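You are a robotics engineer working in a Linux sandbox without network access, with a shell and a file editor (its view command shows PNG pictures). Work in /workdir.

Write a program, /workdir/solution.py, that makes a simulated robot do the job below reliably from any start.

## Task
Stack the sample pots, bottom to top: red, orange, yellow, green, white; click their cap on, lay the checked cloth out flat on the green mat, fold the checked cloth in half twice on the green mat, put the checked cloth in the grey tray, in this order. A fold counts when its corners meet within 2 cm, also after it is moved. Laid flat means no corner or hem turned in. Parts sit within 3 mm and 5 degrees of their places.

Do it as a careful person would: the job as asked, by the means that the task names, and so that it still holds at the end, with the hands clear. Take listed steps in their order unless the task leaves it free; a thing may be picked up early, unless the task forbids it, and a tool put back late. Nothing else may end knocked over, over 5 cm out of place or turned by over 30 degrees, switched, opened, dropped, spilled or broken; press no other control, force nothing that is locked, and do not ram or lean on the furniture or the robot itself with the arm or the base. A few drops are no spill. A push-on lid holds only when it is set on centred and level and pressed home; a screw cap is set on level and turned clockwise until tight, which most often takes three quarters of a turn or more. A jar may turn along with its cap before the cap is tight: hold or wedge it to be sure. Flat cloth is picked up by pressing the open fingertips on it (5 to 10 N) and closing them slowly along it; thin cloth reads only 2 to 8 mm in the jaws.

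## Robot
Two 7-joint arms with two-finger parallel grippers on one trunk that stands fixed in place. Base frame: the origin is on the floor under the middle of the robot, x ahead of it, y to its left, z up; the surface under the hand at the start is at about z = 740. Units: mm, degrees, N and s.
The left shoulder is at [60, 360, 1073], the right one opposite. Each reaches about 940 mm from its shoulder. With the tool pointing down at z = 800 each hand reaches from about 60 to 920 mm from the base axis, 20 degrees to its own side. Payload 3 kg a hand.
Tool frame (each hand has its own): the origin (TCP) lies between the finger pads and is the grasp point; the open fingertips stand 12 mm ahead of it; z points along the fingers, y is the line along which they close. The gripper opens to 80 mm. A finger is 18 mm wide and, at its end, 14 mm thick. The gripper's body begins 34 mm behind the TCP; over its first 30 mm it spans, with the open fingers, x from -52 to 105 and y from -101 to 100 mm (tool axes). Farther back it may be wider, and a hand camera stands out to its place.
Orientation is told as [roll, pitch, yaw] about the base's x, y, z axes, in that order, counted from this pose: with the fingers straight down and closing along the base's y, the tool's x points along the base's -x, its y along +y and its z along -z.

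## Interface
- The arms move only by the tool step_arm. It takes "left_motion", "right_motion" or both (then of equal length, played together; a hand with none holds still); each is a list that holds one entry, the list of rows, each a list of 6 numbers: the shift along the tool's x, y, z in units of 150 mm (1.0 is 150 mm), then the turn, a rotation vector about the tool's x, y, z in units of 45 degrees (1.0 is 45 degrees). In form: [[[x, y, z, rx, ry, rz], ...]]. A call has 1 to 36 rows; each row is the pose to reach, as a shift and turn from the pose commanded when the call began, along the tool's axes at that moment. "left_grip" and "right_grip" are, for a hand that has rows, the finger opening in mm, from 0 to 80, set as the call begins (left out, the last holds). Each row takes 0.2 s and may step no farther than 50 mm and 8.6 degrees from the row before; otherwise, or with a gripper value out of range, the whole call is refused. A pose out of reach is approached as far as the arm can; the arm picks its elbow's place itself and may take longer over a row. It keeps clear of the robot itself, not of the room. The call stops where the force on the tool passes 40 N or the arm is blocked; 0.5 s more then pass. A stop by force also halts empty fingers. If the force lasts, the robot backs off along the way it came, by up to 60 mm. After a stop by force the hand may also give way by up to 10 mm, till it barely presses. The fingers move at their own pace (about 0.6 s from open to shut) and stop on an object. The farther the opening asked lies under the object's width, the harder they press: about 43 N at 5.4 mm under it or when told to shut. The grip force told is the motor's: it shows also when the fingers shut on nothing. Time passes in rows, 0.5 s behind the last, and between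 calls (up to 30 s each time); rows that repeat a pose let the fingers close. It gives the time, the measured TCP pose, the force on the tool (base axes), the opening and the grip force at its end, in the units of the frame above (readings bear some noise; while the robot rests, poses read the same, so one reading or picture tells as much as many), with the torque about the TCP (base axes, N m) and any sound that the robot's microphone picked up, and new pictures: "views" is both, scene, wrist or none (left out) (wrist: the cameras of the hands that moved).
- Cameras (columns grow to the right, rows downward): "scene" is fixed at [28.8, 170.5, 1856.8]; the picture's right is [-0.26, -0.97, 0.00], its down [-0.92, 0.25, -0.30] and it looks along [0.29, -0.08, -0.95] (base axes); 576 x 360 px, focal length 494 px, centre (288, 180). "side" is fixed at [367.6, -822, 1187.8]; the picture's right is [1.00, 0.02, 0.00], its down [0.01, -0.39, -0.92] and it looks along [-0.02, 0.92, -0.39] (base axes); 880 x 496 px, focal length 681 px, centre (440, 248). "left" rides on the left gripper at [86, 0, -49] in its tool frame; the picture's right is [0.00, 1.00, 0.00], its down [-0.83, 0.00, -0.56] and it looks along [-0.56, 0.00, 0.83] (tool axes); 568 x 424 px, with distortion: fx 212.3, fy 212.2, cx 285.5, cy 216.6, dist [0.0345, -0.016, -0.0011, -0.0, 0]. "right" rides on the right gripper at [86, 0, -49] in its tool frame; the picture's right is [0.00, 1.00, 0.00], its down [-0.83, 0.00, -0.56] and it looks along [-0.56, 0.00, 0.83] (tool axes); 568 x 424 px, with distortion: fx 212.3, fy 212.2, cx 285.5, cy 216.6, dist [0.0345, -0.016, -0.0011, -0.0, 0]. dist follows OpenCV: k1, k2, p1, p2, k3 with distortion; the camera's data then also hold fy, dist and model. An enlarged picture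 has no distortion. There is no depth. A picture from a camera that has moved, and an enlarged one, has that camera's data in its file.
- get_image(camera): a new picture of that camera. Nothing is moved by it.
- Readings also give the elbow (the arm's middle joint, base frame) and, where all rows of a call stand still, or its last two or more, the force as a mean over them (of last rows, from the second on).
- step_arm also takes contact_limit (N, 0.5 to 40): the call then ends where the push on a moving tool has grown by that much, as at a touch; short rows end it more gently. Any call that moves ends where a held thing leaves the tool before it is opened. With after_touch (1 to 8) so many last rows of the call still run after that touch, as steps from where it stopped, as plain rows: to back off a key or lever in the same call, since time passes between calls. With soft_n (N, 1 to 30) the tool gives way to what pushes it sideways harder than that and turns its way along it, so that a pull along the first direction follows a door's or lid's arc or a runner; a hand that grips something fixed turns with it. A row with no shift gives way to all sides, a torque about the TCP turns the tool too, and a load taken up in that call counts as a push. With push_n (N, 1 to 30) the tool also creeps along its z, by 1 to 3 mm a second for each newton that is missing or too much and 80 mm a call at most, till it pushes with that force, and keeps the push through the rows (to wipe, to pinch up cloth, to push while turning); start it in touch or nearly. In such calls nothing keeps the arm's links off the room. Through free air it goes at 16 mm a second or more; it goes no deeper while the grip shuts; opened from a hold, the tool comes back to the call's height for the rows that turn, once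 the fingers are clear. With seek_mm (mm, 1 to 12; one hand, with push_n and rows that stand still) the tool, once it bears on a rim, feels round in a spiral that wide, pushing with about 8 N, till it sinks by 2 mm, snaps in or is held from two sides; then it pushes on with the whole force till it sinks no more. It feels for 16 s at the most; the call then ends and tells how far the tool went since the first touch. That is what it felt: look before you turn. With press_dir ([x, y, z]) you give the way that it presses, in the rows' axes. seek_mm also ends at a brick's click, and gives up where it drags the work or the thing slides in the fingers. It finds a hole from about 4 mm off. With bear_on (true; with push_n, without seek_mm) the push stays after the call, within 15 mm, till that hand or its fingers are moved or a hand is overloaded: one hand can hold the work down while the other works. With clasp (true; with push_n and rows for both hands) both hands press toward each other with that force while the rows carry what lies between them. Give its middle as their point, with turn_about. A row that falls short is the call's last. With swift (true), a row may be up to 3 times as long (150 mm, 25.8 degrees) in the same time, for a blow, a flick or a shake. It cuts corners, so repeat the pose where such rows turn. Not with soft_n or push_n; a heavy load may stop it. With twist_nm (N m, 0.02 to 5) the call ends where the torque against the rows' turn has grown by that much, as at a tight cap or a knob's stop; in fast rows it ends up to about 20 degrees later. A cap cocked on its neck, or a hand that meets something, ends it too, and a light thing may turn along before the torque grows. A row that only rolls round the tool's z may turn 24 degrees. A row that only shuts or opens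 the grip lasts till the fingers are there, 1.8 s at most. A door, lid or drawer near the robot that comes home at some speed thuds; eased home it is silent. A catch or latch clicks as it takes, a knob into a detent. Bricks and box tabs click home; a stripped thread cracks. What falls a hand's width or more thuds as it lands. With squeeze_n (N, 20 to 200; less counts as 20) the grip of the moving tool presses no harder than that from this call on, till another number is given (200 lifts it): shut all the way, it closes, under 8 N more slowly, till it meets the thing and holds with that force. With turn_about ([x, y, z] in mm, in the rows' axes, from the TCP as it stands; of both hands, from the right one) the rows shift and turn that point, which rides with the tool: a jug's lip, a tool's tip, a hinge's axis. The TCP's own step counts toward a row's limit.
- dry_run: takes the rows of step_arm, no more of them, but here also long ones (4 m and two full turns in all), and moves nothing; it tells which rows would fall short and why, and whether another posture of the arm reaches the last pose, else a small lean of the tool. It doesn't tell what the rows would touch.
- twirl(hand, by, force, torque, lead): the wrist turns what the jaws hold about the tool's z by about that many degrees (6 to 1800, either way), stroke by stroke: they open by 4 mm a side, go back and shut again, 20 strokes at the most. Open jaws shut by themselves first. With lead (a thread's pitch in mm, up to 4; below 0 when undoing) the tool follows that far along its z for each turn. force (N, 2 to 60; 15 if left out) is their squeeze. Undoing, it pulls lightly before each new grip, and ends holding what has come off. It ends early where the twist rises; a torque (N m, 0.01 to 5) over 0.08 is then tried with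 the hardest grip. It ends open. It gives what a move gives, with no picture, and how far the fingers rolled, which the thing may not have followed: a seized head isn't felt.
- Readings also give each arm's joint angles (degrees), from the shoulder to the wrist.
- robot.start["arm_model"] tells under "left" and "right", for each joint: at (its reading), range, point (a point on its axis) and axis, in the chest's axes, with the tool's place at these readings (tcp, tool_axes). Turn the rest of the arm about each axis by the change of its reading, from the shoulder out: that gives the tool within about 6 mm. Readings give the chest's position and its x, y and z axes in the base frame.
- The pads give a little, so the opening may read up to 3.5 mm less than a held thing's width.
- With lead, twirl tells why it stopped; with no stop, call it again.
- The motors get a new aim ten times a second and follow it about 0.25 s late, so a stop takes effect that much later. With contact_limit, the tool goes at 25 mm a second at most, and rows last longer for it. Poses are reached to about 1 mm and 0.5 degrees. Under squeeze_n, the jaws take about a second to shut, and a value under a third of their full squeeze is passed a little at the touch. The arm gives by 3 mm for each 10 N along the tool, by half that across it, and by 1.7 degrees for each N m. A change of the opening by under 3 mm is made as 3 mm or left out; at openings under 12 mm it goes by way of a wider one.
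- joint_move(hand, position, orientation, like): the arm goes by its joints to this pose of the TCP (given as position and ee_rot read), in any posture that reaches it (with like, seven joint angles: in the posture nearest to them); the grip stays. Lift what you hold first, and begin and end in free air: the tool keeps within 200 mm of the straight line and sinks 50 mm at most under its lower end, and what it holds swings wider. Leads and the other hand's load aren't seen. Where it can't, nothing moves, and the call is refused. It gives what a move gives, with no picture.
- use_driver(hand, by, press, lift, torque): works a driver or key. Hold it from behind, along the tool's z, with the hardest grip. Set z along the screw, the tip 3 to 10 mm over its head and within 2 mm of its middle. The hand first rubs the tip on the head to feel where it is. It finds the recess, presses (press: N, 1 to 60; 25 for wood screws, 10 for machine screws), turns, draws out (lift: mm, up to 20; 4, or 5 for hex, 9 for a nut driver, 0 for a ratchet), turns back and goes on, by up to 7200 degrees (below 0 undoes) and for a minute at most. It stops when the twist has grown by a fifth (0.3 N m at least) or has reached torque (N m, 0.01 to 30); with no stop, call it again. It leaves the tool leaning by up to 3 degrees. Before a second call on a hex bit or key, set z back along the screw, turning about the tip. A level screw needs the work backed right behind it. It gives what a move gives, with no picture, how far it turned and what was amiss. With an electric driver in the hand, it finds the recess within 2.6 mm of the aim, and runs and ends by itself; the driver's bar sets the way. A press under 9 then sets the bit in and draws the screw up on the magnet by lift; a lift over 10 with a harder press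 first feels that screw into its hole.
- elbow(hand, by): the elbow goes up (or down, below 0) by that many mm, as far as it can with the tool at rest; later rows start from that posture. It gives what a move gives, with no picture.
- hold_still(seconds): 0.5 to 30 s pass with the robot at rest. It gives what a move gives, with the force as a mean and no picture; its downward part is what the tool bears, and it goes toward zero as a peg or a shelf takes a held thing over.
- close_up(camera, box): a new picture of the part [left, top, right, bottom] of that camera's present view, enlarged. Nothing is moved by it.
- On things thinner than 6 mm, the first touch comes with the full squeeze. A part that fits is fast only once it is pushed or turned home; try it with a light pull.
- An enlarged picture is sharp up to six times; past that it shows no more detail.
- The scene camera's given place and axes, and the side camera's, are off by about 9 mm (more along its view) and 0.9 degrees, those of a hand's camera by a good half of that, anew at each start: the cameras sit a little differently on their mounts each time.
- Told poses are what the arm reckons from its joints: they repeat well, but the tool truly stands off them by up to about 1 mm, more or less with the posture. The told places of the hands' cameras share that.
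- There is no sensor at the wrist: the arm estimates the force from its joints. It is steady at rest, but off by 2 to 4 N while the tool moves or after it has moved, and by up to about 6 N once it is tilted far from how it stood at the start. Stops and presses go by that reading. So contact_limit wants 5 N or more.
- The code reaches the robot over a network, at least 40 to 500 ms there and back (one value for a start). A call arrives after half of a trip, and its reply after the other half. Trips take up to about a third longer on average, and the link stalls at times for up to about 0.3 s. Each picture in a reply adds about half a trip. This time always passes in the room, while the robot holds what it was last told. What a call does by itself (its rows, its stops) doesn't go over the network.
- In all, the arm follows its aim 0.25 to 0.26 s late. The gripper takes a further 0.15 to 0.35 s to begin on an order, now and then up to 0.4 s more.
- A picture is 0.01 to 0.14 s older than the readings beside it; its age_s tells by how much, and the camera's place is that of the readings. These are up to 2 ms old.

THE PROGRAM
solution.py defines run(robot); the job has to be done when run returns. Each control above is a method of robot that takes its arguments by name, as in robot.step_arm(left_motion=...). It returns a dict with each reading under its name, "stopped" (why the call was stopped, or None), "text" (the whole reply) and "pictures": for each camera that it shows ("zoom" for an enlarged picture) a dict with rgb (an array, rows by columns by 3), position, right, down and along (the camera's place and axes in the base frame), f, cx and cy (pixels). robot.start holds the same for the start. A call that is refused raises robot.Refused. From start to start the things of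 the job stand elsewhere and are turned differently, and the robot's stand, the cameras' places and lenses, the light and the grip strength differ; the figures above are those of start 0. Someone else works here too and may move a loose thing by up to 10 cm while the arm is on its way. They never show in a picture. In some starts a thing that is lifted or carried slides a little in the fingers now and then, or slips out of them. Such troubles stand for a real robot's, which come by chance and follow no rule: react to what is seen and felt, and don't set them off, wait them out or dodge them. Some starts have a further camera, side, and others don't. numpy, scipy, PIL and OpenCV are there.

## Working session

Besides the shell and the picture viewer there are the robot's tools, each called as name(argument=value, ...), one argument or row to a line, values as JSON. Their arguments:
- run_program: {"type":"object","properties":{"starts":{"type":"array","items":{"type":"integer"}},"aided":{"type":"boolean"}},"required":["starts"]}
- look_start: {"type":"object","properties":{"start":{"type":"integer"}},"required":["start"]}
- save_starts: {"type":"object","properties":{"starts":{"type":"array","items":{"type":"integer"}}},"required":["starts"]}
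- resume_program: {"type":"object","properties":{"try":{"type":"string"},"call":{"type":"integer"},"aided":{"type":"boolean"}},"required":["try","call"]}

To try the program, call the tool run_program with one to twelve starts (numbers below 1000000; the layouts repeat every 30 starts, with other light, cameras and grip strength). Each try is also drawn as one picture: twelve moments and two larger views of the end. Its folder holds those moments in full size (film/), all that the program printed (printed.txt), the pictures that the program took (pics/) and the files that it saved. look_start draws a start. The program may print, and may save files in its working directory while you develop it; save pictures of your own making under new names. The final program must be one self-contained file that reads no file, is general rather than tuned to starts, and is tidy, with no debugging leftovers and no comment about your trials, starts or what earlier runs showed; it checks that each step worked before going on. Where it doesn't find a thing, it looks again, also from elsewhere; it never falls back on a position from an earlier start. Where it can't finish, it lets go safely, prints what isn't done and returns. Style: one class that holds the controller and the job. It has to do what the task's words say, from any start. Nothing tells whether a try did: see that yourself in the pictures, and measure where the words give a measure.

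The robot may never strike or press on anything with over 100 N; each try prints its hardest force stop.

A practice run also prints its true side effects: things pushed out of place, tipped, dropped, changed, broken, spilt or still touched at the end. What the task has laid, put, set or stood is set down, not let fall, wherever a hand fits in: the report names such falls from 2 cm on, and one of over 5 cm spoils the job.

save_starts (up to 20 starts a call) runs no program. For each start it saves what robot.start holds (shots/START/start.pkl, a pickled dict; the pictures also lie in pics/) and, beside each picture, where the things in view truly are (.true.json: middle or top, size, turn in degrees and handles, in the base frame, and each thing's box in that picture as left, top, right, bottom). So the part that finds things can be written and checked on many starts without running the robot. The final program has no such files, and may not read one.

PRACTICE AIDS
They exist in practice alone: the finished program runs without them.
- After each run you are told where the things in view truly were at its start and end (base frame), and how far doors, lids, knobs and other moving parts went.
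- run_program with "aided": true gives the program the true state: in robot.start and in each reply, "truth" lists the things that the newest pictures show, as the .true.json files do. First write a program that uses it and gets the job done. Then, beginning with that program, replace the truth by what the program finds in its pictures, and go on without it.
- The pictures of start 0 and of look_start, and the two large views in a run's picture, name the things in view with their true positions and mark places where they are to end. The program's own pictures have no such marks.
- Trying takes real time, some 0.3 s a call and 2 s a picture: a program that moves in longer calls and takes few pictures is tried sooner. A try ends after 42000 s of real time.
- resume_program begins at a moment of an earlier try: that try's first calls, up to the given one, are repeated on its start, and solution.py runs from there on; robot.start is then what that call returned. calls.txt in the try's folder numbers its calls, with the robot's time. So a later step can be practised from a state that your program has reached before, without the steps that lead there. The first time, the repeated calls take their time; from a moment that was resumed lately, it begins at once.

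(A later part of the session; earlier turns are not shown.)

View /workdir/pics/m.png

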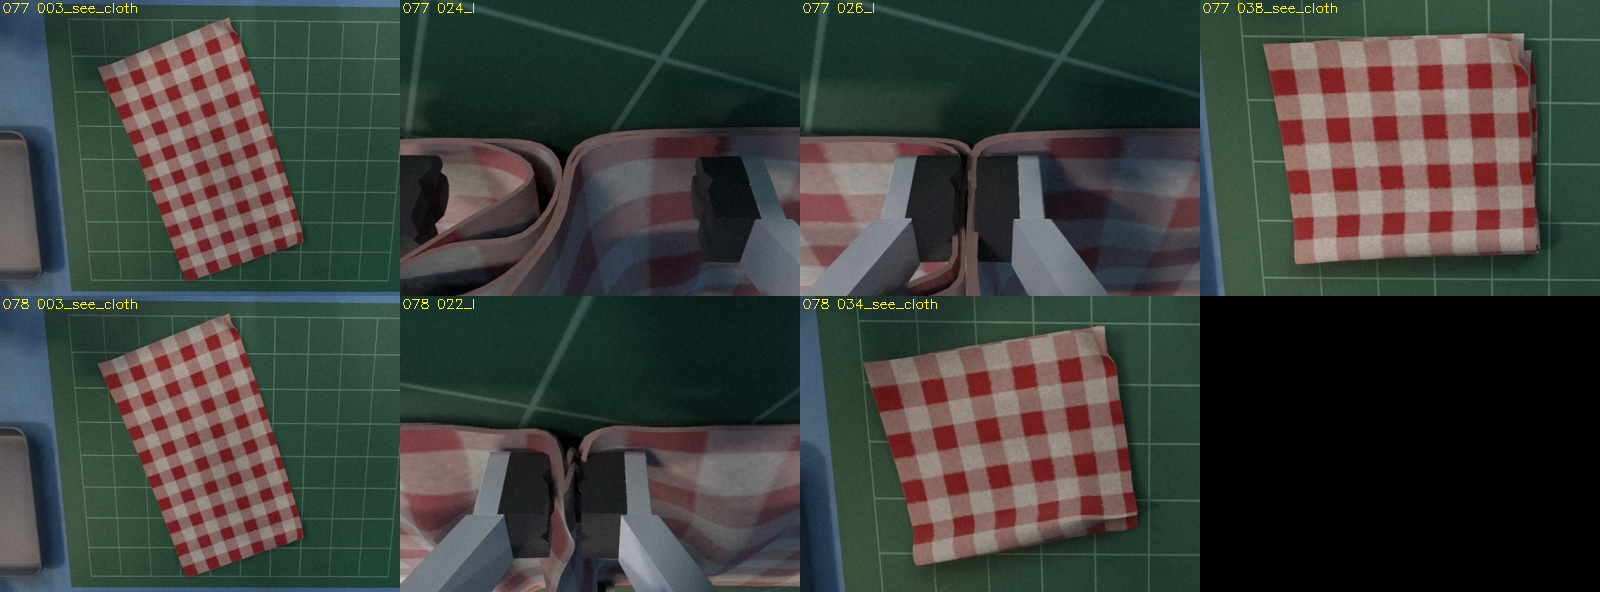

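```bash
cd /workdir; ls; wc -l src/*.py; ls dev; ls runs | tail -5
```

```text
dev
pics
runs
shots
solution.py
src
src_052
src_060
src_064
start0
summ.py
  115 src/a_head.py
  175 src/b_cam.py
   62 src/c_pots.py
  159 src/d_cloth.py
  138 src/e_core.py
  147 src/f_pots.py
  309 src/g_spread.py
  175 src/h_fold.py
    4 src/z_run.py
 1284 total
L
ap.py
base0.py
bc.py
cc.py
cl0.py
cz.py
dbg.py
dn.py
ev.py
ev.sh
fd.py
fl.py
g2.py
h0.txt
h61.txt
h62.txt
h77.txt
h8.txt
hd.sh
j2.py
jw.py
l.sh
lab_e.py
lab_f.py
last.sh
ld.py
lg.sh
mk.sh
mont.py
o2.py
op.py
p1.py
ph.py
pin.py
put.py
pv.py
r_all.py
r_cloth.py
r_h.py
r_p.py
r_pots.py
r_q.py
r_spread.py
r_t.py
r_var.py
res.py
rows.py
sh.py
sp.py
sub.py
t1.py
t2.py
t3.py
t4.py
t5.py
t6.py
t7.py
t8.py
t9.py
tops.py
trial.py
tv.py
v.sh
v0.py
w.sh
which.py
z.py
074_start136
075_start136
076_start136
077_start136
078_start136
```

```bash
cd /workdir; cat src/a_head.py src/b_cam.py src/e_core.py src/z_run.py
```

```text
"""Stacks and caps the sample pots, then spreads the checked cloth, folds it twice and puts it in the tray.

Everything is found with the hand cameras, whose mounts are first calibrated on the grid of the mat.
Lengths are in mm, angles in degrees, and places in the base frame.
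"""
from contextlib import suppress
from itertools import permutations

import cv2
import numpy as np
from scipy import ndimage, optimize
from scipy.spatial import cKDTree
from scipy.spatial.transform import Rotation

HANDS = ("left", "right")
SIDE = {"left": 1, "right": -1}
X, Y, Z = np.eye(3)
SHOULDER = {hand: 60 * X + 360 * SIDE[hand] * Y for hand in HANDS}
WRIST = 207.0           # how far the wrist is behind the TCP
SWIFT = 148.0           # the length of a row in a fling
FINGER_LINE = 0.24      # the fingers hide what lies lower than this in a hand picture (tangent of the angle)

TABLE = 740.0
MAT = np.array([440.0, 570.0])
MAT_GRID = 50.0
TRAY = np.array([229.0, 259.0])
TRAY_RIM, TRAY_FLOOR = 30.0, 4.0

# The parts of the stack from the bottom up, with their looks as looks_of tells them.
PARTS = {"red": (1.0, 0.0, 0), "orange": (0.45, -0.5, 0), "yellow": (0.1, -0.75, 0), "green": (-0.15, -0.75, 0),
         "white": (0.08, -0.1, 0), "cap": (0.0, 0.0, 1)}
POT_RADIUS, POT_HEIGHT, CAP_HEIGHT, NESTING = 26.0, 40.0, 17.0, 6.0

LONG, SHORT, CHECK_PERIOD = 412.0, 352.0, 40.0
# The least and the greatest length and width that the cloth shows when it is roughly spread, and after each good fold.
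SPREAD = (388, 328), (436, 376)
FOLDED = ((398, 338), (428, 368)), ((202, 342), (222, 370)), ((200, 170), (225, 195))
BITE = 30.0             # how much of a corner the jaws take
WIDEST = np.hypot(LONG, SHORT) - 2 * BITE
GAP = 8.0               # how far outside an edge the outer finger comes down for a pinch
PAT = 4.5               # the height at which the fingertips flatten cloth without bearing on the mat
# How the hands take the cloth: the yaw that each prefers, counted from the straight way out of its shoulder, and its pitch.
CASTING = {"left": (69, 25), "right": (-69, 15)}
LAYING = {"left": (69, 0), "right": (40, 0)}
# The way of a hand that casts hanging cloth out behind it: along the mat and above it, in lengths of the cloth.
CAST = ((0.59, 0.93), (0.41, 0.92), (0.22, 0.92), (0.04, 0.92), (0.22, 0.83), (1.0, 0.02))
STEPS = 90              # how often the cloth is looked at and handled before the job is given up


class Setback(Exception):
    """A step did not work, but may be tried again."""


class GiveUp(Exception):
    """The job cannot be finished."""


# Geometry

def at(point, height):
    return np.array([point[0], point[1], height], float)


def unit(vector):
    return vector / np.linalg.norm(vector)


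def apart(first, second):
    """The distance between points, seen from above."""
    return np.linalg.norm((first - second)[..., :2], axis=-1)


def heading(angle):
    return np.cos(np.radians(angle)) * X + np.sin(np.radians(angle)) * Y


def bearing(vector):
    return np.degrees(np.arctan2(vector[1], vector[0]))


def nearest_turn(angle, wanted, period):
    return wanted + (angle - wanted + period / 2) % period - period / 2


def turn(rotation_vector):
    return Rotation.from_rotvec(rotation_vector, degrees=True).as_matrix()


def turn_between(first, second):
    return Rotation.from_matrix(first.T @ second).as_rotvec(degrees=True)


def tool(yaw=0.0, pitch=0.0, roll=0.0):
    """The tool's axes; a positive pitch leans the hand so that its camera rises."""
    return Rotation.from_euler("xyz", [roll, pitch, yaw], degrees=True).as_matrix() @ np.diag([-1.0, 1.0, -1.0])


def pointed(axes, towards, angle):
    """These axes, leaned so that the fingers point a little towards a level direction."""
    return turn(np.cross(-Z, towards) * angle) @ axes


def jaws_along(hand, point, direction, hold):
    """The axes within a hand's range at which its jaws close best along a level direction, and how far they are off."""
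    straight, (preferred, pitch) = bearing(point - SHOULDER[hand]), hold[hand]
    yaw = nearest_turn(bearing(direction) + 90, straight + preferred, 180)
    skew = np.clip(yaw, straight - 120, straight + 120) - yaw
    return tool(yaw + skew, max(pitch, np.interp(apart(point, SHOULDER[hand]), [265, 315], [15, 0]))), skew


def tcp_over(point, axes):
    """Where the TCP is when the lowest edges of the fingertips are at this point."""
    return point - 12 * axes[:, 2] + 9 * axes[:, 0] * np.clip(10 * axes[2, 0], -1, 1)


# Pictures

def axes_of(picture):
    return np.array([picture["right"], picture["down"], picture["along"]], float).T


def lens_of(picture):
    matrix = np.array([[picture["f"], 0, picture["cx"] - 0.5],
                       [0, picture.get("fy", picture["f"]), picture["cy"] - 0.5],
                       [0, 0, 1.0]])
    return matrix, np.asarray(picture.get("dist", np.zeros(5)), float)


def remounted(picture, mount):
    """The picture with its camera shifted and turned by the six numbers of a mount's error."""
    axes = axes_of(picture)
    right, down, along = (axes @ turn(mount[3:])).T
    return dict(picture, position=picture["position"] + axes @ mount[:3], right=right, down=down, along=along)


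def project(picture, points):
    """The pixels of these points, and which of them are in free view."""
    local = (np.asarray(points, float) - picture["position"]) @ axes_of(picture)
    depth = np.maximum(local[..., 2], 1.0)
    x, y = local[..., 0] / depth, local[..., 1] / depth
    matrix, (k1, k2, p1, p2, k3) = lens_of(picture)
    r2 = np.minimum(x * x + y * y, 3.0)
    radial = 1 + r2 * (k1 + r2 * (k2 + r2 * k3))
    u = matrix[0, 0] * (x * radial + 2 * p1 * x * y + p2 * (r2 + 2 * x * x)) + matrix[0, 2]
    v = matrix[1, 1] * (y * radial + 2 * p2 * x * y + p1 * (r2 + 2 * y * y)) + matrix[1, 2]
    rows, cols = picture["rgb"].shape[:2]
    seen = (local[..., 2] > 1) & (u >= 0) & (u <= cols - 1) & (v >= 0) & (v <= rows - 1) & (y < FINGER_LINE)
    return np.stack([u, v], -1), seen


def colours_at(picture, points):
    """The colours that the picture shows at a two-dimensional array of points, and which are in free view."""
    pixels, seen = project(picture, points)
    return cv2.remap(picture["rgb"], pixels.astype(np.float32), None, cv2.INTER_LINEAR,
                     borderMode=cv2.BORDER_REPLICATE), seen


def local_rays(picture, pixels):
    flat = cv2.undistortPoints(np.asarray(pixels, float).reshape(-1, 1, 2), *lens_of(picture))[:, 0]
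    return np.c_[flat, np.ones(len(flat))]


def on_plane(picture, rays, height):
    ways = rays @ axes_of(picture).T
    return (picture["position"] + ways * ((height - picture["position"][2]) / np.minimum(ways[:, 2:], -1e-3)))[:, :2]


def level_grid(middle, reach, cell=1.0):
    """Points on a level plane round a middle; rows run along x and columns along y."""
    x, y = np.meshgrid(*(np.arange(-r, r + cell / 2, cell) for r in reach), indexing="ij")
    return middle + x[..., None] * X + y[..., None] * Y


def tints(rgb, blur=1.0):
    """How red and how blue each pixel is against its green, whatever its brightness."""
    light = np.log(cv2.GaussianBlur(rgb.astype(np.float32), (0, 0), blur) + 6)
    return light[..., 0] - light[..., 1], light[..., 2] - light[..., 1]


def disc(radius):
    return cv2.getStructuringElement(cv2.MORPH_ELLIPSE, (2 * radius + 1,) * 2)


def peak(values):
    return np.unravel_index(np.argmax(values), values.shape)


def correlate(values, pattern):
    return cv2.filter2D(values.astype(np.float32), -1, pattern.astype(np.float32), borderType=cv2.BORDER_CONSTANT)


def edge_field(rgb, blur, faint):
    """Edge strength from 0 to 1 at each pixel, as a complex number whose angle is twice that of the edge's normal."""
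    light = cv2.GaussianBlur(np.log(rgb.astype(np.float32) + 12), (0, 0), blur)
    light -= 0.5 * light.mean(2, keepdims=True)
    slope = np.gradient(light, axis=1) + 1j * np.gradient(light, axis=0)
    return (slope ** 2).sum(2) / ((np.abs(slope) ** 2).sum(2) + faint ** 2)


def match_edges(field, outline):
    """For each place, the share of an outline, given like an edge field, that is found there."""
    return (correlate(field.real, outline.real) + correlate(field.imag, outline.imag)) / np.abs(outline).sum()


# Mat and tray

def mat_coloured(rgb):
    red, blue = tints(rgb, 2.0)
    return (red < -0.12) & (blue < -0.06)


def outside(points, middle, angle, size):
    """How far points lie outside a level rectangle, seen from above; negative within it."""
    return (np.abs((points - middle) @ turn(angle * Z))[..., :2] - size / 2).max(-1)


def find_mat(picture):
    """The middle of the green rectangle that has no green round about, or None."""
    grid = level_grid(at(picture["position"], TABLE), MAT, 3)
    rgb, seen = colours_at(picture, grid)
    distance = outside(level_grid(0 * Z, (360, 360), 3), 0 * Z, 0, MAT)
    pattern = -distance * np.exp(-(distance / 16) ** 2)
    match = correlate(np.where(mat_coloured(rgb), 1, -1) * seen, pattern) / np.abs(pattern).sum()
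    return grid[peak(match)] if match.max() > 0.5 else None


def find_tray(picture, middle):
    """The middle, turn and size of the rectangle of edges that is the tray's rim, or None."""
    grid = level_grid(middle + TRAY_RIM * Z, (270, 290), 2)
    rgb, seen = colours_at(picture, grid)
    field = edge_field(rgb, 0.7, 0.03) * seen
    best, clearest = None, 0.52
    for angle in range(-30, 31):
        distance = outside(level_grid(0 * Z, (180, 180), 2), 0 * Z, angle, TRAY)
        normal = np.gradient(distance, axis=1) + 1j * np.gradient(distance, axis=0)
        match = match_edges(field, np.exp(2j * np.angle(normal) - (distance / 2) ** 2))
        if match.max() > clearest:
            best, clearest = (grid[peak(match)], angle, TRAY), match.max()
    return best


def grid_lines(picture, mat):
    """Rays to points on the thin pale lines of the mat, and the base axis that each line runs across."""
    grey = np.log(picture["rgb"].astype(np.float32).sum(2) + 20)
    d = {order: ndimage.gaussian_filter(grey, 1.3, order=order) for order in ((0, 1), (1, 0), (0, 2), (2, 0), (1, 1))}
    angle = 0.5 * np.arctan2(-2 * d[1, 1], d[2, 0] - d[0, 2])
    nx, ny = np.cos(angle), np.sin(angle)
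    curve = d[0, 2] * nx * nx + 2 * d[1, 1] * nx * ny + d[2, 0] * ny * ny
    shift = -(d[0, 1] * nx + d[1, 0] * ny) / np.minimum(curve, -1e-6)
    inside = cv2.erode(mat_coloured(picture["rgb"]).astype(np.uint8), disc(4)) > 0
    v, u = np.nonzero(inside & (curve < -0.022) & (np.abs(shift) < 0.55))
    if not len(v):
        return np.zeros((0, 3)), np.zeros(0, int)
    normals = np.c_[nx[v, u], ny[v, u]]
    pixels = np.c_[u, v] + normals * shift[v, u][:, None]
    rays = local_rays(picture, pixels)
    places = on_plane(picture, rays, TABLE)
    ways = np.abs(on_plane(picture, local_rays(picture, pixels + normals[:, ::-1] * [1, -1]), TABLE) - places)
    steep = np.linalg.norm(places - picture["position"][:2], axis=1) < 1.3 * (picture["position"][2] - TABLE)
    on_mat = (np.abs(places - mat[:2]) < MAT / 2 - 15).all(1)
    good = np.nonzero(on_mat & steep & (ways.min(1) < 0.2 * ways.max(1)))[0]
    good = good[::max(1, len(good) // 500)]
    return rays[good], ways[good].argmin(1)


def fit_mounts(views, mat):
    """The mount errors that bring the grid lines of all (hand, picture) views together, and the worst misfit."""
    lines = [(HANDS.index(hand), picture, *grid_lines(picture, mat)) for hand, picture in views]
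    if min(len(rays) for _, _, rays, _ in lines) < 60:
        return None, np.inf

    def misfits(values):
        pitch = MAT_GRID + values[15]
        for index, picture, rays, across in lines:
            places = on_plane(remounted(picture, values[6 * index:6 * index + 6]), rays, TABLE + values[16])
            places = (places - mat[:2]) @ turn(values[14] * Z)[:2, :2] - values[12:14]
            yield (places[np.arange(len(across)), across] + pitch / 2) % pitch - pitch / 2

    def residuals(values):
        return np.concatenate([*misfits(values), values[:12] * np.tile([0.1, 0.1, 0.1, 1, 1, 1], 2)])

    values = np.zeros(17)
    phases = np.exp(2j * np.pi * residuals(values)[:-12] / MAT_GRID)
    across = np.concatenate([line[3] for line in lines])
    values[12:14] = [np.angle(phases[across == axis].sum()) * MAT_GRID / (2 * np.pi) for axis in (0, 1)]
    for scale in (5, 0.7):
        values = optimize.least_squares(residuals, values, loss="cauchy", f_scale=scale).x
    return dict(zip(HANDS, values[:12].reshape(2, 6))), max(np.median(np.abs(m)) for m in misfits(values))


class Job:
    """The controller of both arms and the job that it does."""

    def __init__(self, robot):
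        self.robot = robot
        self.state = robot.start
        self.aim = {hand: self.pose(hand) for hand in HANDS}
        self.mount = {hand: np.zeros(6) for hand in HANDS}
        self.mat = self.tray = self.view = None
        self.heard = ""
        self.stack = []
        self.corners = []
        self.misses = []
        self.phases = {}
        self.flings = self.lays = self.smoothings = self.span = self.folds = 0

    # Moving

    def pose(self, hand):
        roll, pitch, yaw = self.state[hand + "_ee_rot"]
        return np.array(self.state[hand + "_position"], float), tool(yaw, pitch, roll)

    def place(self, hand):
        return self.pose(hand)[0]

    def opening(self, hand):
        return self.state[hand + "_opening"]

    def rows_through(self, ways, step):
        """Evenly spaced poses that take each hand through its waypoints, all hands in step."""
        rows = {hand: [self.aim[hand]] for hand in ways}
        for goals in zip(*ways.values()):
            legs = {hand: (*rows[hand][-1], point - rows[hand][-1][0], turn_between(rows[hand][-1][1], axes))
                    for hand, (point, axes) in zip(ways, goals)}
            count = max(max(np.linalg.norm(shift) / step, np.linalg.norm(spin) / (24 if step == SWIFT else 8))
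                        for _, _, shift, spin in legs.values())
            shares = np.linspace(0, 1, max(1, int(np.ceil(count))) + 1)[1:]
            for hand, (point, axes, shift, spin) in legs.items():
                rows[hand] += [(point + share * shift, axes @ turn(share * spin)) for share in shares]
        return {hand: poses[1:] for hand, poses in rows.items()}

    def move(self, ways, step=40.0, grip=None, rest=0, pressing=False, **options):
        """Takes hands to a (point, axes) pose or through a list of them; returns why it stopped early, or None."""
        ways = {hand: way if isinstance(way, list) else [way] for hand, way in ways.items()}
        rows = self.rows_through({hand: way + way[-1:] * rest for hand, way in ways.items()}, step)
        if grip is not None:
            options.update({hand + "_grip": float(grip) for hand in ways})
        for first in range(0, len(next(iter(rows.values()))), 36):
            for hand in ways:
                origin, frame = self.aim[hand]
                part = rows[hand][first:first + 36]
                options[hand + "_motion"] = [[[*map(float, (point - origin) @ frame / 150),
                                               *map(float, turn_between(frame, axes) / 45)] for point, axes in part]]
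                self.aim[hand] = part[-1]
            self.state = self.robot.step_arm(swift=step == SWIFT, **options)
            self.heard += self.state["text"].partition("heard")[2]
            for hand in ways:
                (point, axes), (aimed_point, aimed_axes) = self.pose(hand), self.aim[hand]
                astray = np.linalg.norm(point - aimed_point) > 2 or np.linalg.norm(turn_between(axes, aimed_axes)) > 1
                if self.state["stopped"] or (astray and not pressing):
                    self.aim[hand] = point, axes
            if self.state["stopped"] or "out of reach" in self.state["text"]:
                break
        return self.state["stopped"]

    def travel(self, ways, **options):
        """A move that nothing should stop."""
        stopped = self.move(ways, **options)
        if stopped:
            raise Setback(stopped)

    def shifted(self, hand, shift):
        return self.aim[hand][0] + shift, self.aim[hand][1]

    def raised(self, hand, height):
        """The pose to which a hand rises; close to its shoulder it has to lean out to do so."""
        point, axes = self.shifted(hand, Z * max(0.0, height - self.aim[hand][0][2]))
        cramped = np.clip(325 - apart(point - WRIST * axes[:, 2], SHOULDER[hand]), 0, 80)
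        return point, pointed(axes, unit(at(SHOULDER[hand] - point, 0)), np.degrees(cramped / WRIST))

    def set_grip(self, hands, opening, **options):
        return self.move({hand: self.aim[hand] for hand in hands}, grip=opening, **options)

    def untwist(self, hand):
        """Brings the elbow back up if the arm has swung it aside to reach a place near its shoulder."""
        if abs(self.state[hand + "_joint angles"][2]) > 45:
            like = [bearing(self.place(hand) - SHOULDER[hand]), 0, 0, 120, 0, 60, 0]
            try:
                self.state = self.robot.joint_move(hand=hand, position=self.state[hand + "_position"],
                                                   orientation=self.state[hand + "_ee_rot"], like=[*map(float, like)])
            except self.robot.Refused:
                return
            self.aim[hand] = self.pose(hand)

    # Looking

    def picture(self, hand, box=None):
        reply = self.robot.close_up(camera=hand, box=box) if box else self.robot.get_image(camera=hand)
        return remounted(next(iter(reply["pictures"].values())), self.mount[hand])

    def get_bearings(self):
        """Finds the mat and calibrates both hand cameras on its grid."""
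        aside = at((500, -330), 1080), tool()
        for y in (300, 450, 150):
            self.travel({"left": (at((580, y), 1130), tool(0, 24)), "right": aside}, grip=80)
            overview = self.picture("left")
            self.mat = find_mat(overview)
            if self.mat is not None:
                break
        else:
            raise GiveUp("the green mat was not found")
        stations = {"left": [(120, 0, 260, tool(0, 30)), (80, 60, 160, tool(70)), (80, 0, 160, tool()),
                             (80, -30, 160, tool(-90))],
                    "right": [(-20, -220, 240, tool(40, 25)), (-50, -200, 160, tool(120)),
                              (-20, -200, 160, tool(-30))]}
        for shift in (0 * X, 30 * X + 20 * Z):
            views = []
            for hand, poses in stations.items():
                for *offset, axes in poses:
                    self.travel({hand: (self.mat + offset + shift, axes)})
                    views.append((hand, self.picture(hand)))
                self.park(hand)
            mounts, misfit = fit_mounts(views, self.mat)
            if misfit < 0.8:
                self.mount = mounts
                refined = find_mat(remounted(overview, mounts["left"]))
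                self.mat = self.mat if refined is None else refined
                return
        raise GiveUp("the hand cameras could not be calibrated")

    def berth(self, hand):
        return self.mat + ([0, 250, 310] if hand == "left" else [-20, -480, 310]), tool()

    def park(self, *hands):
        for hand in hands:
            self.travel({hand: [self.raised(hand, 880), self.berth(hand)]})
            self.untwist(hand)



def run(robot):
    Job(robot).run()
```

```bash
cd /workdir; cat src/h_fold.py; cat dev/lab_f.py
```

```text
    # Folding and putting away

    def take_crease(self, poses, width):
        """Pinches up the cloth under these poses, with both fingers on it."""
        self.hover(poses, grip=width, squeeze_n=200)
        self.gather({hand: (*pose, 0 * X) for hand, pose in poses.items()}, width)
        if not all(map(self.holds_cloth, poses)):
            raise Setback("the cloth could not be pinched up")

    def hang_and_trail(self, poses, hang, angle, goal, goal_angle):
        """Lifts the crease that was taken at these poses until both halves hang together, and trails them down.

        The halves are this long. The crease faces along the angle, and is brought to face along another at the goal.
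        """
        middle = at(np.mean([point for point, _ in poses.values()], axis=0), TABLE)
        spin, way = turn((goal_angle - angle) * Z), heading(goal_angle)

        def through(*stations):
            return {hand: [(goal + spin @ (point - middle) - before * way + height * Z, pointed(spin @ axes, -way, lean))
                           for before, height, lean in stations] for hand, (point, axes) in poses.items()}

        self.carry({hand: (point + (hang - 40) * Z, axes) for hand, (point, axes) in poses.items()}, step=20)
        self.carry(through((hang + 60, hang + 20, 30)), step=20, rest=3)
        self.carry(through((hang - 20, hang - 17, 30), (15, 22, 10), (0, 10, 0)), step=15)
        self.set_grip(poses, 20)
        self.move(through((-10, 10, 0), (-16, 14, 0), (-30, 14, 0), (-30, 30, 0)), step=6, grip=20)
        self.let_go(*poses)
        self.park("right")
        self.folds, self.smoothings = self.folds + 1, 0

    def fold_first(self, cloth):
        self.phases = {signs: check_phases(self.view, *corner_frame(cloth, *signs)) for signs in ((-1, 1), (1, 1))}
        middle, angle = lie_of(cloth)
        poses = {hand: (tcp_over(middle + turn(angle * Z) @ [SIDE[hand] * (SHORT / 2 - 16), 0, 0], tool()), tool(angle))
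                 for hand in HANDS}
        self.take_crease(poses, 40)
        self.hang_and_trail(poses, LONG / 2 - 20, angle - 90, at((526, max(self.mat[1] - 190, 160)), TABLE), -70)

    def fold_second(self, cloth):
        """Only at the first crease do both layers come up in a pinch; pulled there, they rise in a ridge all across."""
        middle, angle = lie_of(cloth)
        axes = {hand: tool(angle - 90 * SIDE[hand], -7) for hand in HANDS}

        def pose(hand, pulled=45, height=0):
            return tcp_over(middle + turn(angle * Z) @ [-6, SIDE[hand] * 89 - pulled, height], axes[hand]), axes[hand]

        self.take_crease({"right": pose("right", 0)}, 65)
        self.carry({"right": [pose("right", 0, 30), pose("right", height=30), pose("right", height=14)]}, step=8)
        self.travel({"left": [pose("left", -15, 150), pose("left", height=60)]}, grip=70)
        self.travel({"left": pose("left", height=13)}, step=15)
        self.set_grip(["left"], 0, squeeze_n=20, rest=4)
        if min(map(self.opening, HANDS)) < 3:
            raise Setback("a hand does not hold both layers")
        self.hang_and_trail({hand: pose(hand) for hand in HANDS}, SHORT / 2 - 32, angle,
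                            at((515, max(self.mat[1] - 150, 180)), TABLE), 10)

    def corners_meet(self, cloth, slack):
        """Whether the corners of the top layer are as good as at those of the folded cloth's outline."""
        frames = {signs: corner_frame(cloth, *signs) for signs in list(self.phases)[:3 - self.folds]}
        return all(shortfall(self.view, corner + 6 * self.folds * Z, sides, self.phases[signs]) < slack
                   for signs, (corner, sides) in frames.items())

    def put_in_tray(self, cloth):
        """Takes the cloth where both folds meet, so that no layer can slide, and trails it over the rim."""
        self.park("left")
        self.locate_tray()
        corners = corners_of(cloth)
        inward = unit(corners[-1, 1] - corners[1, -1])
        self.pinch({"right": (corners[1, -1], inward)}, LAYING, 60, roll=2.5, creep=0.6)
        middle, angle, _ = self.tray
        end = at(middle - 70 * heading(angle + 131), TABLE + TRAY_FLOOR + 20)

        def over_tray(*stations):
            return [(end + before * heading(angle + 134) + height * Z, tool(angle + 42)) for before, height in stations]

        lift = [self.shifted("right", 15 * inward + 50 * Z), self.shifted("right", 80 * Z)]
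        self.carry({"right": lift + over_tray((220, 72))}, step=15)
        self.overview()
        self.carry({"right": over_tray((100, 72), (45, 50), (0, 0))}, step=8)
        self.set_grip(["right"], 16)
        self.move({"right": over_tray((0, 10), (-26, 12), (-26, 0), (-26, 0), (-20, 120))}, step=6, grip=16)

    def cloth_in_tray(self):
        """The cloth if it lies in the tray or over its rim, else None."""
        floor = at(self.tray[0], TABLE + TRAY_FLOOR)
        for _ in self.survey(floor - self.mat, floor - self.mat + [-40, 60, 0]):
            cloth = self.see_cloth("right", floor)
            if cloth is not None and outside(cloth, *self.tray).min() < -40:
                return dyed_part(self.view, cloth)
        return None

    def take_from_tray(self, cloth):
        inner = cloth[outside(cloth, *self.tray) < outside(cloth, *self.tray).min() + 30].mean(0)
        spot = self.tray[0] + np.clip(inner - self.tray[0], -55, 55)
        point = tcp_over(at(spot, TABLE + TRAY_FLOOR), tool())
        self.hover({"right": (point, tool())}, grip=70, squeeze_n=200)
        self.gather({"right": (point, tool(), Y)}, 70)
        self.carry({"right": self.raised("right", 1180)}, step=20)
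        self.put_down()
        self.park("right")

    def check_tray(self):
        """Tells whether the cloth lies folded in the tray; if it is there but not so, it goes back on the mat."""
        self.put_down()
        self.park("left")
        cloth = self.cloth_in_tray()
        if cloth is None:
            raise Setback("the cloth was not found")
        if self.folds == 2 and self.lies_stowed(cloth):
            return True
        self.folds = 0
        self.take_from_tray(cloth)
        return False

    def lies_stowed(self, cloth):
        return (measures(cloth, (190, 160), (232, 205), 0.5) and self.corners_meet(cloth, 18)
                and outside(cloth, *self.tray).max() < 10)

    def tend_cloth(self):
        """Looks at the cloth and does the next thing that it needs; tells whether it then lies folded in the tray."""
        cloth = self.overview()
        if cloth is None or np.median(outside(cloth, *self.tray)) < 0:
            return self.check_tray()
        middle, angle = lie_of(cloth)
        lane = at((490, self.lane), TABLE)
        by_tray = at((self.tray[0][0] - 170, max(self.tray[0][1] + 272, self.mat[1] - 168)), TABLE)
        if not self.folds:
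            if self.holds_cloth("right") or not lies_flat(cloth):
                self.spread(cloth)
            elif apart(middle, lane) > 30 or outside(cloth, self.mat, 0, MAT).max() > 0:
                self.drag(cloth, lane)
            else:
                self.fold_first(cloth)
        elif not measures(cloth, *FOLDED[self.folds]) or not self.corners_meet(cloth, 17):
            self.shake_out(cloth)
        elif self.folds == 1:
            self.fold_second(cloth)
        elif not self.smoothings:
            self.smoothings = 1
            self.smooth(corners_of(cloth)[-1, 1], heading(angle + 135), 14)
        elif apart(middle, by_tray) > 14 or abs(angle) > 6:
            self.drag(cloth, by_tray)
        else:
            self.put_in_tray(cloth)
            return self.check_tray()
        return False

    def fold_cloth(self):
        for _ in range(STEPS):
            try:
                if self.tend_cloth():
                    return
            except Setback:
                self.clear_hands()
        raise GiveUp("the cloth did not come to lie as it should")

    # The whole job

    def clear_hands(self):
        self.put_down()
        for hand in HANDS[::-1]:
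            self.move({hand: self.berth(hand)})
            self.untwist(hand)

    def run(self):
        to_do = ["stacking and capping the pots", "laying out and folding the cloth, and putting it in the tray"]
        try:
            self.get_bearings()
            for step in (self.stack_pots, self.fold_cloth):
                step()
                self.clear_hands()
                del to_do[0]
        except (GiveUp, Setback, self.robot.Refused) as reason:
            print(f"Stopped, because {reason}. Not done: {'; '.join(to_do)}.")
            self.clear_hands()
def fold2(self, cloth, R=101, Lr=95, W=55, pull=60, h=10, bias=-6, up=25, G=45):
    middle, angle = lie_of(cloth)
    axes = {hand: tool(angle - 90 * SIDE[hand], -7) for hand in HANDS}
    def pose(hand, pulled=pull, height=0):
        return tcp_over(middle + turn(angle * Z) @ [bias, (Lr if hand=='left' else -R) - pulled, height], axes[hand]), axes[hand]
    self.take_crease({"right": pose("right", 0)}, W)
    self.travel({"left": [pose("left", -60, 150), pose("left", 0, 60), pose("left", 0, h)]}, grip=G)
    self.travel({"right": [pose("right", 0, up), pose("right", height=up)], "left": [pose("left", 0, h), pose("left", height=h)]}, step=8); peek(self,'pinched')
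    jaws(self,'l','left',(185,215,385,345))
    self.set_grip(["left"], 0, squeeze_n=20, rest=4); jaws(self,'l','left',(185,215,385,345))
    self.hang_and_trail({hand: pose(hand) for hand in HANDS}, SHORT / 2 - 32, angle, at((515, max(self.mat[1] - 150, 180)), TABLE), 10)
    self.overview()
def fold2b(self, cloth, R=101, Lr=99, W=70, bias=-4, lean=-7):
    middle, angle = lie_of(cloth)
    axes = {hand: tool(angle - 90 * SIDE[hand], lean if hand=='left' else -7) for hand in HANDS}
    poses={hand:(tcp_over(middle + turn(angle * Z) @ [bias, (Lr if hand=='left' else -R), 0], axes[hand]), axes[hand]) for hand in HANDS}
    self.take_crease(poses, W); jaws(self,'l','left',(185,215,385,345))
    self.hang_and_trail(poses, SHORT / 2 - W/2, angle, at((515, max(self.mat[1] - 150, 180)), TABLE), 10)
    self.overview()
```

```bash
cd /workdir; cat src/g_spread.py
```

```text
    # Handling the cloth

    def see_cloth(self, hand, middle):
        """The cloth round this middle, or None; the close view that it is found in is kept."""
        self.view = self.picture(hand)
        cloth = find_cloth(self.view, middle)
        if cloth is None:
            return None
        pixels = project(self.view, cloth[::20])[0]
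        box = np.clip([pixels.min(0) - 12, pixels.max(0) + 12], 0, self.view["rgb"].shape[1::-1])
        self.view = self.picture(hand, [int(edge) for edge in box.ravel()])
        return find_cloth(self.view, middle)

    def overview(self):
        """The cloth on the mat, or None."""
        for station in ([62, 0, 390], [120, -150, 390]):
            self.travel({"left": [self.raised("left", 880), (self.mat + station, tool(0, 24))]})
            self.untwist("left")
            cloth = self.see_cloth("left", self.mat)
            if cloth is not None:
                self.corners = clean_corners(self.view, cloth)
                return cloth
        return None

    def edge_shift(self, hand, edge, inward):
        """The way from where the cloth's edge is expected to where it is seen, along the line that runs inward."""
        line = at(edge, TABLE + 3) + np.arange(30, -40, -0.5)[:, None] * inward
        rgb = colours_at(self.picture(hand), line[:, None] + np.arange(-6, 7)[:, None] * np.cross(inward, Z))[0]
        bare = cloth_coloured(rgb).mean(1) < 0.5
        if bare[0] or not bare.any():
            raise Setback("the cloth's edge is not where it was")
        return at(line[bare.argmax()] - edge, 0)

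    def holds_cloth(self, hand):
        return 0.6 < self.opening(hand) < 25 and self.state[hand + "_gripper_force"] > 2

    def hover(self, poses, **options):
        """Brings hands over these poses, clear of the cloth."""
        self.travel({hand: [self.raised(hand, 850), (at(point, 850), axes)] for hand, (point, axes) in poses.items()},
                    **options)
        for hand, (point, axes) in poses.items():
            if apart(self.place(hand), point) > 6 or np.linalg.norm(turn_between(self.pose(hand)[1], axes)) > 6:
                raise Setback(f"the {hand} hand does not reach the cloth")

    def press(self, poses, depth):
        """Lowers the fingertips on to what lies under these poses, and then that much deeper."""
        self.travel({hand: (point + 14 * Z, axes) for hand, (point, axes) in poses.items()}, step=25)
        pressed = {}
        for hand, (point, axes) in poses.items():
            self.move({hand: (point - 7 * Z, axes)}, step=1.5, contact_limit=5, pressing=True)
            pressed[hand] = at(point, self.place(hand)[2] - depth * max(1, apart(point, SHOULDER[hand]) / 570)), axes
        self.move(pressed, step=1.5, pressing=True)
        return pressed

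    def gather(self, poses, width, creep=0.0):
        """Presses the open fingertips on the cloth and closes them slowly, easing off if they catch on the mat.

        The poses are (point, axes, inward); for each mm that the jaws close, the hands creep that far inward.
        """
        pressed, relief = self.press({hand: pose[:2] for hand, pose in poses.items()}, 3), 0
        for opening in (*np.arange(width - 5, 11, -5), 0):
            ways = {hand: (point + (width - max(opening, 6)) * creep * poses[hand][2] + relief * Z, axes)
                    for hand, (point, axes) in pressed.items()}
            if "limit" in (self.move(ways, grip=opening, pressing=True) or ""):
                relief += 3
        for _ in range(3):
            if any(self.state[hand + "_gripper_force"] < 14 for hand in ways):
                self.set_grip(ways, 0, squeeze_n=20, pressing=True)

    def straddle(self, edges, hold, bite, roll):
        """Hovers over (point, inward) edges; returns the poses with one finger on the mat and one a bite inside."""
        poses = {}
        for hand, (edge, inward) in edges.items():
            axes, skew = jaws_along(hand, edge, inward, hold)
            across = turn(skew * Z) @ inward
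            axes = pointed(axes, across, roll)
            inner = at(edge, TABLE) + bite * unit(inward + across)
            if outside(inner - across * (bite + GAP + 14), *self.tray) < 10:
                raise Setback("there is no room for a finger beside the tray")
            poses[hand] = tcp_over(inner - across * (bite + GAP) / 2, axes), axes, across
        self.hover({hand: pose[:2] for hand, pose in poses.items()}, grip=bite + GAP, squeeze_n=200)
        return {hand: (point + self.edge_shift(hand, *edges[hand]), *rest) for hand, (point, *rest) in poses.items()}

    def pinch(self, edges, hold, bite=BITE, roll=1.5, creep=0.5):
        """Pinches up the cloth at (point, inward) edges."""
        for bite in bite + np.array([0, 4, 8]):
            self.gather(self.straddle(edges, hold, bite, roll), bite + GAP, creep=creep)
            edges = {hand: edge for hand, edge in edges.items() if not self.holds_cloth(hand)}
            if not edges:
                return
        raise Setback("the cloth could not be pinched up")

    def carry(self, ways, **options):
        """A move of hands that hold the cloth."""
        self.travel(ways, grip=0, **options)
        if not all(self.holds_cloth(hand) for hand in ways):
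            raise Setback("the cloth slipped out of a hand")

    def let_go(self, *hands):
        self.set_grip(hands, 40)
        self.move({hand: self.raised(hand, 880) for hand in hands}, grip=40)

    def unroll(self, goals, flap):
        """Sets the held flaps of this length down and strokes them out to their (point, outward) goals."""
        axes = {hand: jaws_along(hand, *goal, LAYING)[0] for hand, goal in goals.items()}

        def through(*stations):
            return {hand: [(tcp_over(point + (along - flap) * outward + height * Z, axes[hand]), axes[hand])
                           for along, height in stations] for hand, (point, outward) in goals.items()}

        self.carry(through((0, 5)), step=12)
        self.set_grip(goals, 15)
        self.move(through((10, 5), (16, 9), (34, 9), (34, PAT)), step=5, grip=15, rest=2)
        self.move(through((34, 17)))
        self.let_go(*goals)

    def put_down(self):
        """Trails whatever a hand still holds down on to the mat, and lets go."""
        holding = [hand for hand in HANDS if self.holds_cloth(hand) and self.place(hand)[2] > TABLE + 25]
        if holding:
            for hand in HANDS:
                if hand not in holding:
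                    self.let_go(hand)
                    self.move({hand: self.berth(hand)})
            axes = {hand: tool() for hand in HANDS}
            ways = self.abreast(260 if len(holding) > 1 else 180, axes, [(420, 300, 0), (520, 45, 0)])
            for _ in range(3):
                if not self.move({hand: [self.raised(hand, 950), *ways[hand]] for hand in holding}, step=30):
                    break
            self.misses += map(self.place, holding)
        self.let_go(*HANDS)

    def smooth(self, point, outward, height):
        """Strokes a corner or hem outward with the shut fingertips, and pats down the crease that a pinch has left."""
        out = point - SHOULDER["left"]
        axes = tool(nearest_turn(bearing(outward), bearing(out), 90), np.interp(apart(out, 0 * X), [320, 420], [20, 0]))
        start, end = (tcp_over(point - reach * outward, axes) for reach in (60, 16))
        self.hover({"left": (start, axes)}, grip=0)
        self.travel({"left": (start + 16 * Z, axes)}, step=25)
        self.travel({"left": [(spot, axes) for spot in (start + height * Z, end + height * Z, end + PAT * Z)]}, step=6, rest=2)
        self.travel({"left": self.raised("left", 850)})

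    def drag(self, cloth, goal):
        """Draws the cloth over the mat under the fingertips until it lies square, with its middle at the goal."""
        middle, angle = lie_of(cloth)
        spin = turn(-angle * Z)
        way = unit(goal - middle)
        axes = spin.T @ tool(0, 8)
        poses = {"left": (tcp_over(middle + 0.2 * sides_of(cloth).min() * way, axes), axes)}
        self.hover(poses, grip=70)
        point = self.press(poses, 0.7)["left"][0]
        self.travel({"left": (goal + spin @ (point - middle), spin @ axes)}, step=10, pressing=True)

    # Spreading the cloth

    @property
    def lane(self):
        """The y of the line along the mat that suits the reach of both arms and leaves room beside the tray."""
        return np.clip(270, max(self.mat[1] - 62, self.tray[0][1] + TRAY[1] / 2 + LONG / 2 + 52), self.mat[1] + 50)

    def best_corner(self, hand, holder=None):
        """The best of the corners last seen, if possible the one at a long hem's length from the hand that holds on."""
        def rated(corner):
            point, inward, score = corner
            axes, skew = jaws_along(hand, point, inward, CASTING)
            wrist, reach = point - WRIST * axes[:, 2], apart(point, SHOULDER[hand])
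            excesses = [0, 310 - reach, (420 - reach) / 7, apart(wrist, SHOULDER[hand]) - 770, abs(skew) / 3,
                        outside(point, self.mat + 30 * X, 0, MAT + [100, -20])]
            if holder:
                excesses.append(240 - apart(point, self.place(holder)))
            if holder == "left":
                arm = self.place("left") - SHOULDER["left"]
                excesses.append(170 + (wrist - SHOULDER["left"]) @ unit(np.cross(Z, arm)))
            return point, inward, score - max(excesses) / 60 - 0.3 * sum(apart(point, miss) < 40 for miss in self.misses)

        def worth(corner):
            point, inward, score = corner
            if not holder:
                return score + point @ heading(110) / 1000
            off_hem = abs(nearest_turn(bearing(self.place(holder) - point) - bearing(inward), 0, 360)) - 45
            return min(score, 0.55 + score / 10) - abs(apart(point, self.place(holder)) - LONG + 30) / 800 - abs(off_hem) / 150

        return max(map(rated, self.corners), key=worth)

    def pinch_corner(self, hand, corner):
        self.misses.append(corner[0])
        self.pinch({hand: corner[:2]}, CASTING, creep=0)
        self.misses = []

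    def cast(self, yaw, length):
        """Lifts the cloth, which hangs down this far from the left hand, and casts it out over the mat."""
        tip, way = self.mat + [-105, -235, 0], heading(53)
        start, *swing = [(tip + length * (along * way + height * Z) + 50 * Z, tool(yaw)) for along, height in CAST]
        self.park("right")
        self.carry({"left": [self.raised("left", 900), (at(start[0], 1295), start[1]), start]}, rest=4)
        self.carry({"left": swing}, step=SWIFT, rest=1)

    def take_second_corner(self):
        """Casts the cloth from the corner in the left hand until another lies open for the right hand."""
        length = np.hypot(LONG, SHORT)
        for yaw, enough in ((20, 0.62), (80, 0.55), (-30, 0.45), (50, 0.0)):
            self.cast(yaw, length)
            self.travel({"right": (self.mat + [20, -230, 290], tool(0, 15))})
            cloth = self.see_cloth("right", self.mat)
            if cloth is None:
                length = SHORT
                continue
            self.corners = clean_corners(self.view, cloth)
            corner = self.best_corner("right", "left")
            if corner[2] > enough:
                return self.pinch_corner("right", corner)
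            length = min(apart(cloth, self.place("left")).max() + 40, np.hypot(LONG, SHORT))
            if length < SHORT - 20:
                break
        raise Setback("no second corner came to lie open")

    def abreast(self, span, axes, stations):
        """Ways for both hands, this far apart across the mat, through (x, height, lean of the fingers) stations."""
        return {hand: [(np.array([x, self.lane + SIDE[hand] * span / 2, TABLE + height]), pointed(axes[hand], X, lean))
                       for x, height, lean in stations] for hand in HANDS}

    def stretch(self, widest, axes):
        """Lifts the cloth that both hands hold and draws it taut; returns how far apart they then are."""
        span = np.clip(apart(*map(self.place, HANDS)), 290, min(widest, 460)) - 20
        self.carry(self.abreast(span, axes, [(540, 210, 0), (420, 440, 0)]), step=35)
        self.move(self.abreast(widest, axes, [(420, 440, 0)]), step=3, contact_limit=6)
        return apart(*map(self.place, HANDS))

    def fling(self, span, axes, hang, hem):
        """Flings the cloth away from the robot, and draws it back over the mat to near the x of the hem."""
        top = hang + 45
        start, *swing, end = [(hem + along, height, lean) for along, height, lean in (
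            (100, top, 0), (190, top, 7), (280, top, 14), (370, top, 20), (280, top - 50, 15), (120, 50, 0), (45, 32, 0))]
        self.carry(self.abreast(span, axes, [start]), rest=3)
        self.carry(self.abreast(span, axes, swing), step=SWIFT, rest=1)
        self.carry(self.abreast(span, axes, [end]), step=20)

    def change_corners(self):
        """Gives the free left hand a corner, so that if possible a long hem is between the hands."""
        corner = self.best_corner("left", "right")
        if self.span > WIDEST - 10 and apart(corner[0], self.place("right")) < SHORT - 15:
            dropped = min(self.corners, key=lambda other: apart(other[0], self.misses[0]))
            self.let_go("right")
            self.pinch({"left": dropped[:2], "right": corner[:2]}, CASTING, creep=0)
        else:
            self.pinch_corner("left", corner)

    def fling_by_corners(self):
        """Flings the cloth open from two corners; the right hand keeps its hold."""
        if self.holds_cloth("right") and self.flings < 4:
            self.change_corners()
        else:
            self.let_go("right")
            self.park("right")
            self.pinch_corner("left", self.best_corner("left"))
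            self.take_second_corner()
            self.flings = 0
        axes = {"left": tool(90, 15), "right": pointed(tool(), Y, 15)}
        self.span = self.stretch(WIDEST, axes)
        hang = np.interp(self.span, [SHORT - 10, SHORT + 10, LONG + 10, LONG + 50], [LONG, SHORT, SHORT, 290])
        self.fling(self.span - 25, axes, hang, 290)
        self.misses = [self.place("left")]
        self.let_go("left")
        self.flings += 2 if LONG - 8 < self.span < WIDEST - 3 else 1

    def lay_by_hem(self, corners, hem=305):
        """Takes the far corners, flings the cloth out so that it turns over, and lays them down on the near side."""
        self.pinch(corners, LAYING)
        axes = {"left": tool(48, 15), "right": tool(130)}
        span = self.stretch(LONG - 2 ** 0.5 * BITE, axes)
        self.fling(span - 8, axes, SHORT, hem)
        reach = span / 2 + (BITE - 3) / 2 ** 0.5
        self.unroll({hand: (at((hem, self.lane + side * reach), TABLE), unit(side * Y - X)) for hand, side in SIDE.items()},
                    BITE - 3)
        self.park("right")
        self.smoothings = 0

    def spread(self, cloth):
        """Does the next thing that this cloth needs to come to lie flat."""
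        corners, share = far_long_hem(self.corners), len(cloth) / (LONG * SHORT)
        if measures(cloth, *SPREAD) and not self.holds_cloth("right"):
            dents = [dent for dent in dents_of(cloth)[:4] if dent[0] > 8]
            if self.smoothings < 2 and dents and dents[0][0] < 30:
                self.smoothings += 1
                for _, point, outward in dents:
                    self.smooth(point, outward, 9 - 2 * self.smoothings)
                return
            corners, self.lays = far_tips(cloth), 0
        elif corners is None and share > 0.72 and lies_across(cloth):
            corners = far_tips(cloth)
        if corners is None or share < 0.6 or self.lays == 4:
            self.lays = 0
            return self.fling_by_corners()
        self.lays += 1
        self.let_go("right")
        tip = corners["right"][0]
        if outside(tip, *self.tray) < 36 or apart(tip, SHOULDER["right"]) > 795:
            self.park("right")
            self.drag(cloth, lie_of(cloth)[0] + at((635, self.lane - LONG / 2 + 10), tip[2]) - tip)
        else:
            self.lay_by_hem(corners)

    def shake_out(self, cloth):
        """Lifts badly folded cloth by the corner of its top layer alone, so that it falls open."""
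        corner, sides = corner_frame(cloth, -1, 1)
        self.folds = 0
        self.take_crease({"left": (tcp_over(corner + 55 * sides.sum(0), tool(0, 15)), tool(0, 15))}, 40)
        self.cast(20, LONG)
        self.let_go("left")
```

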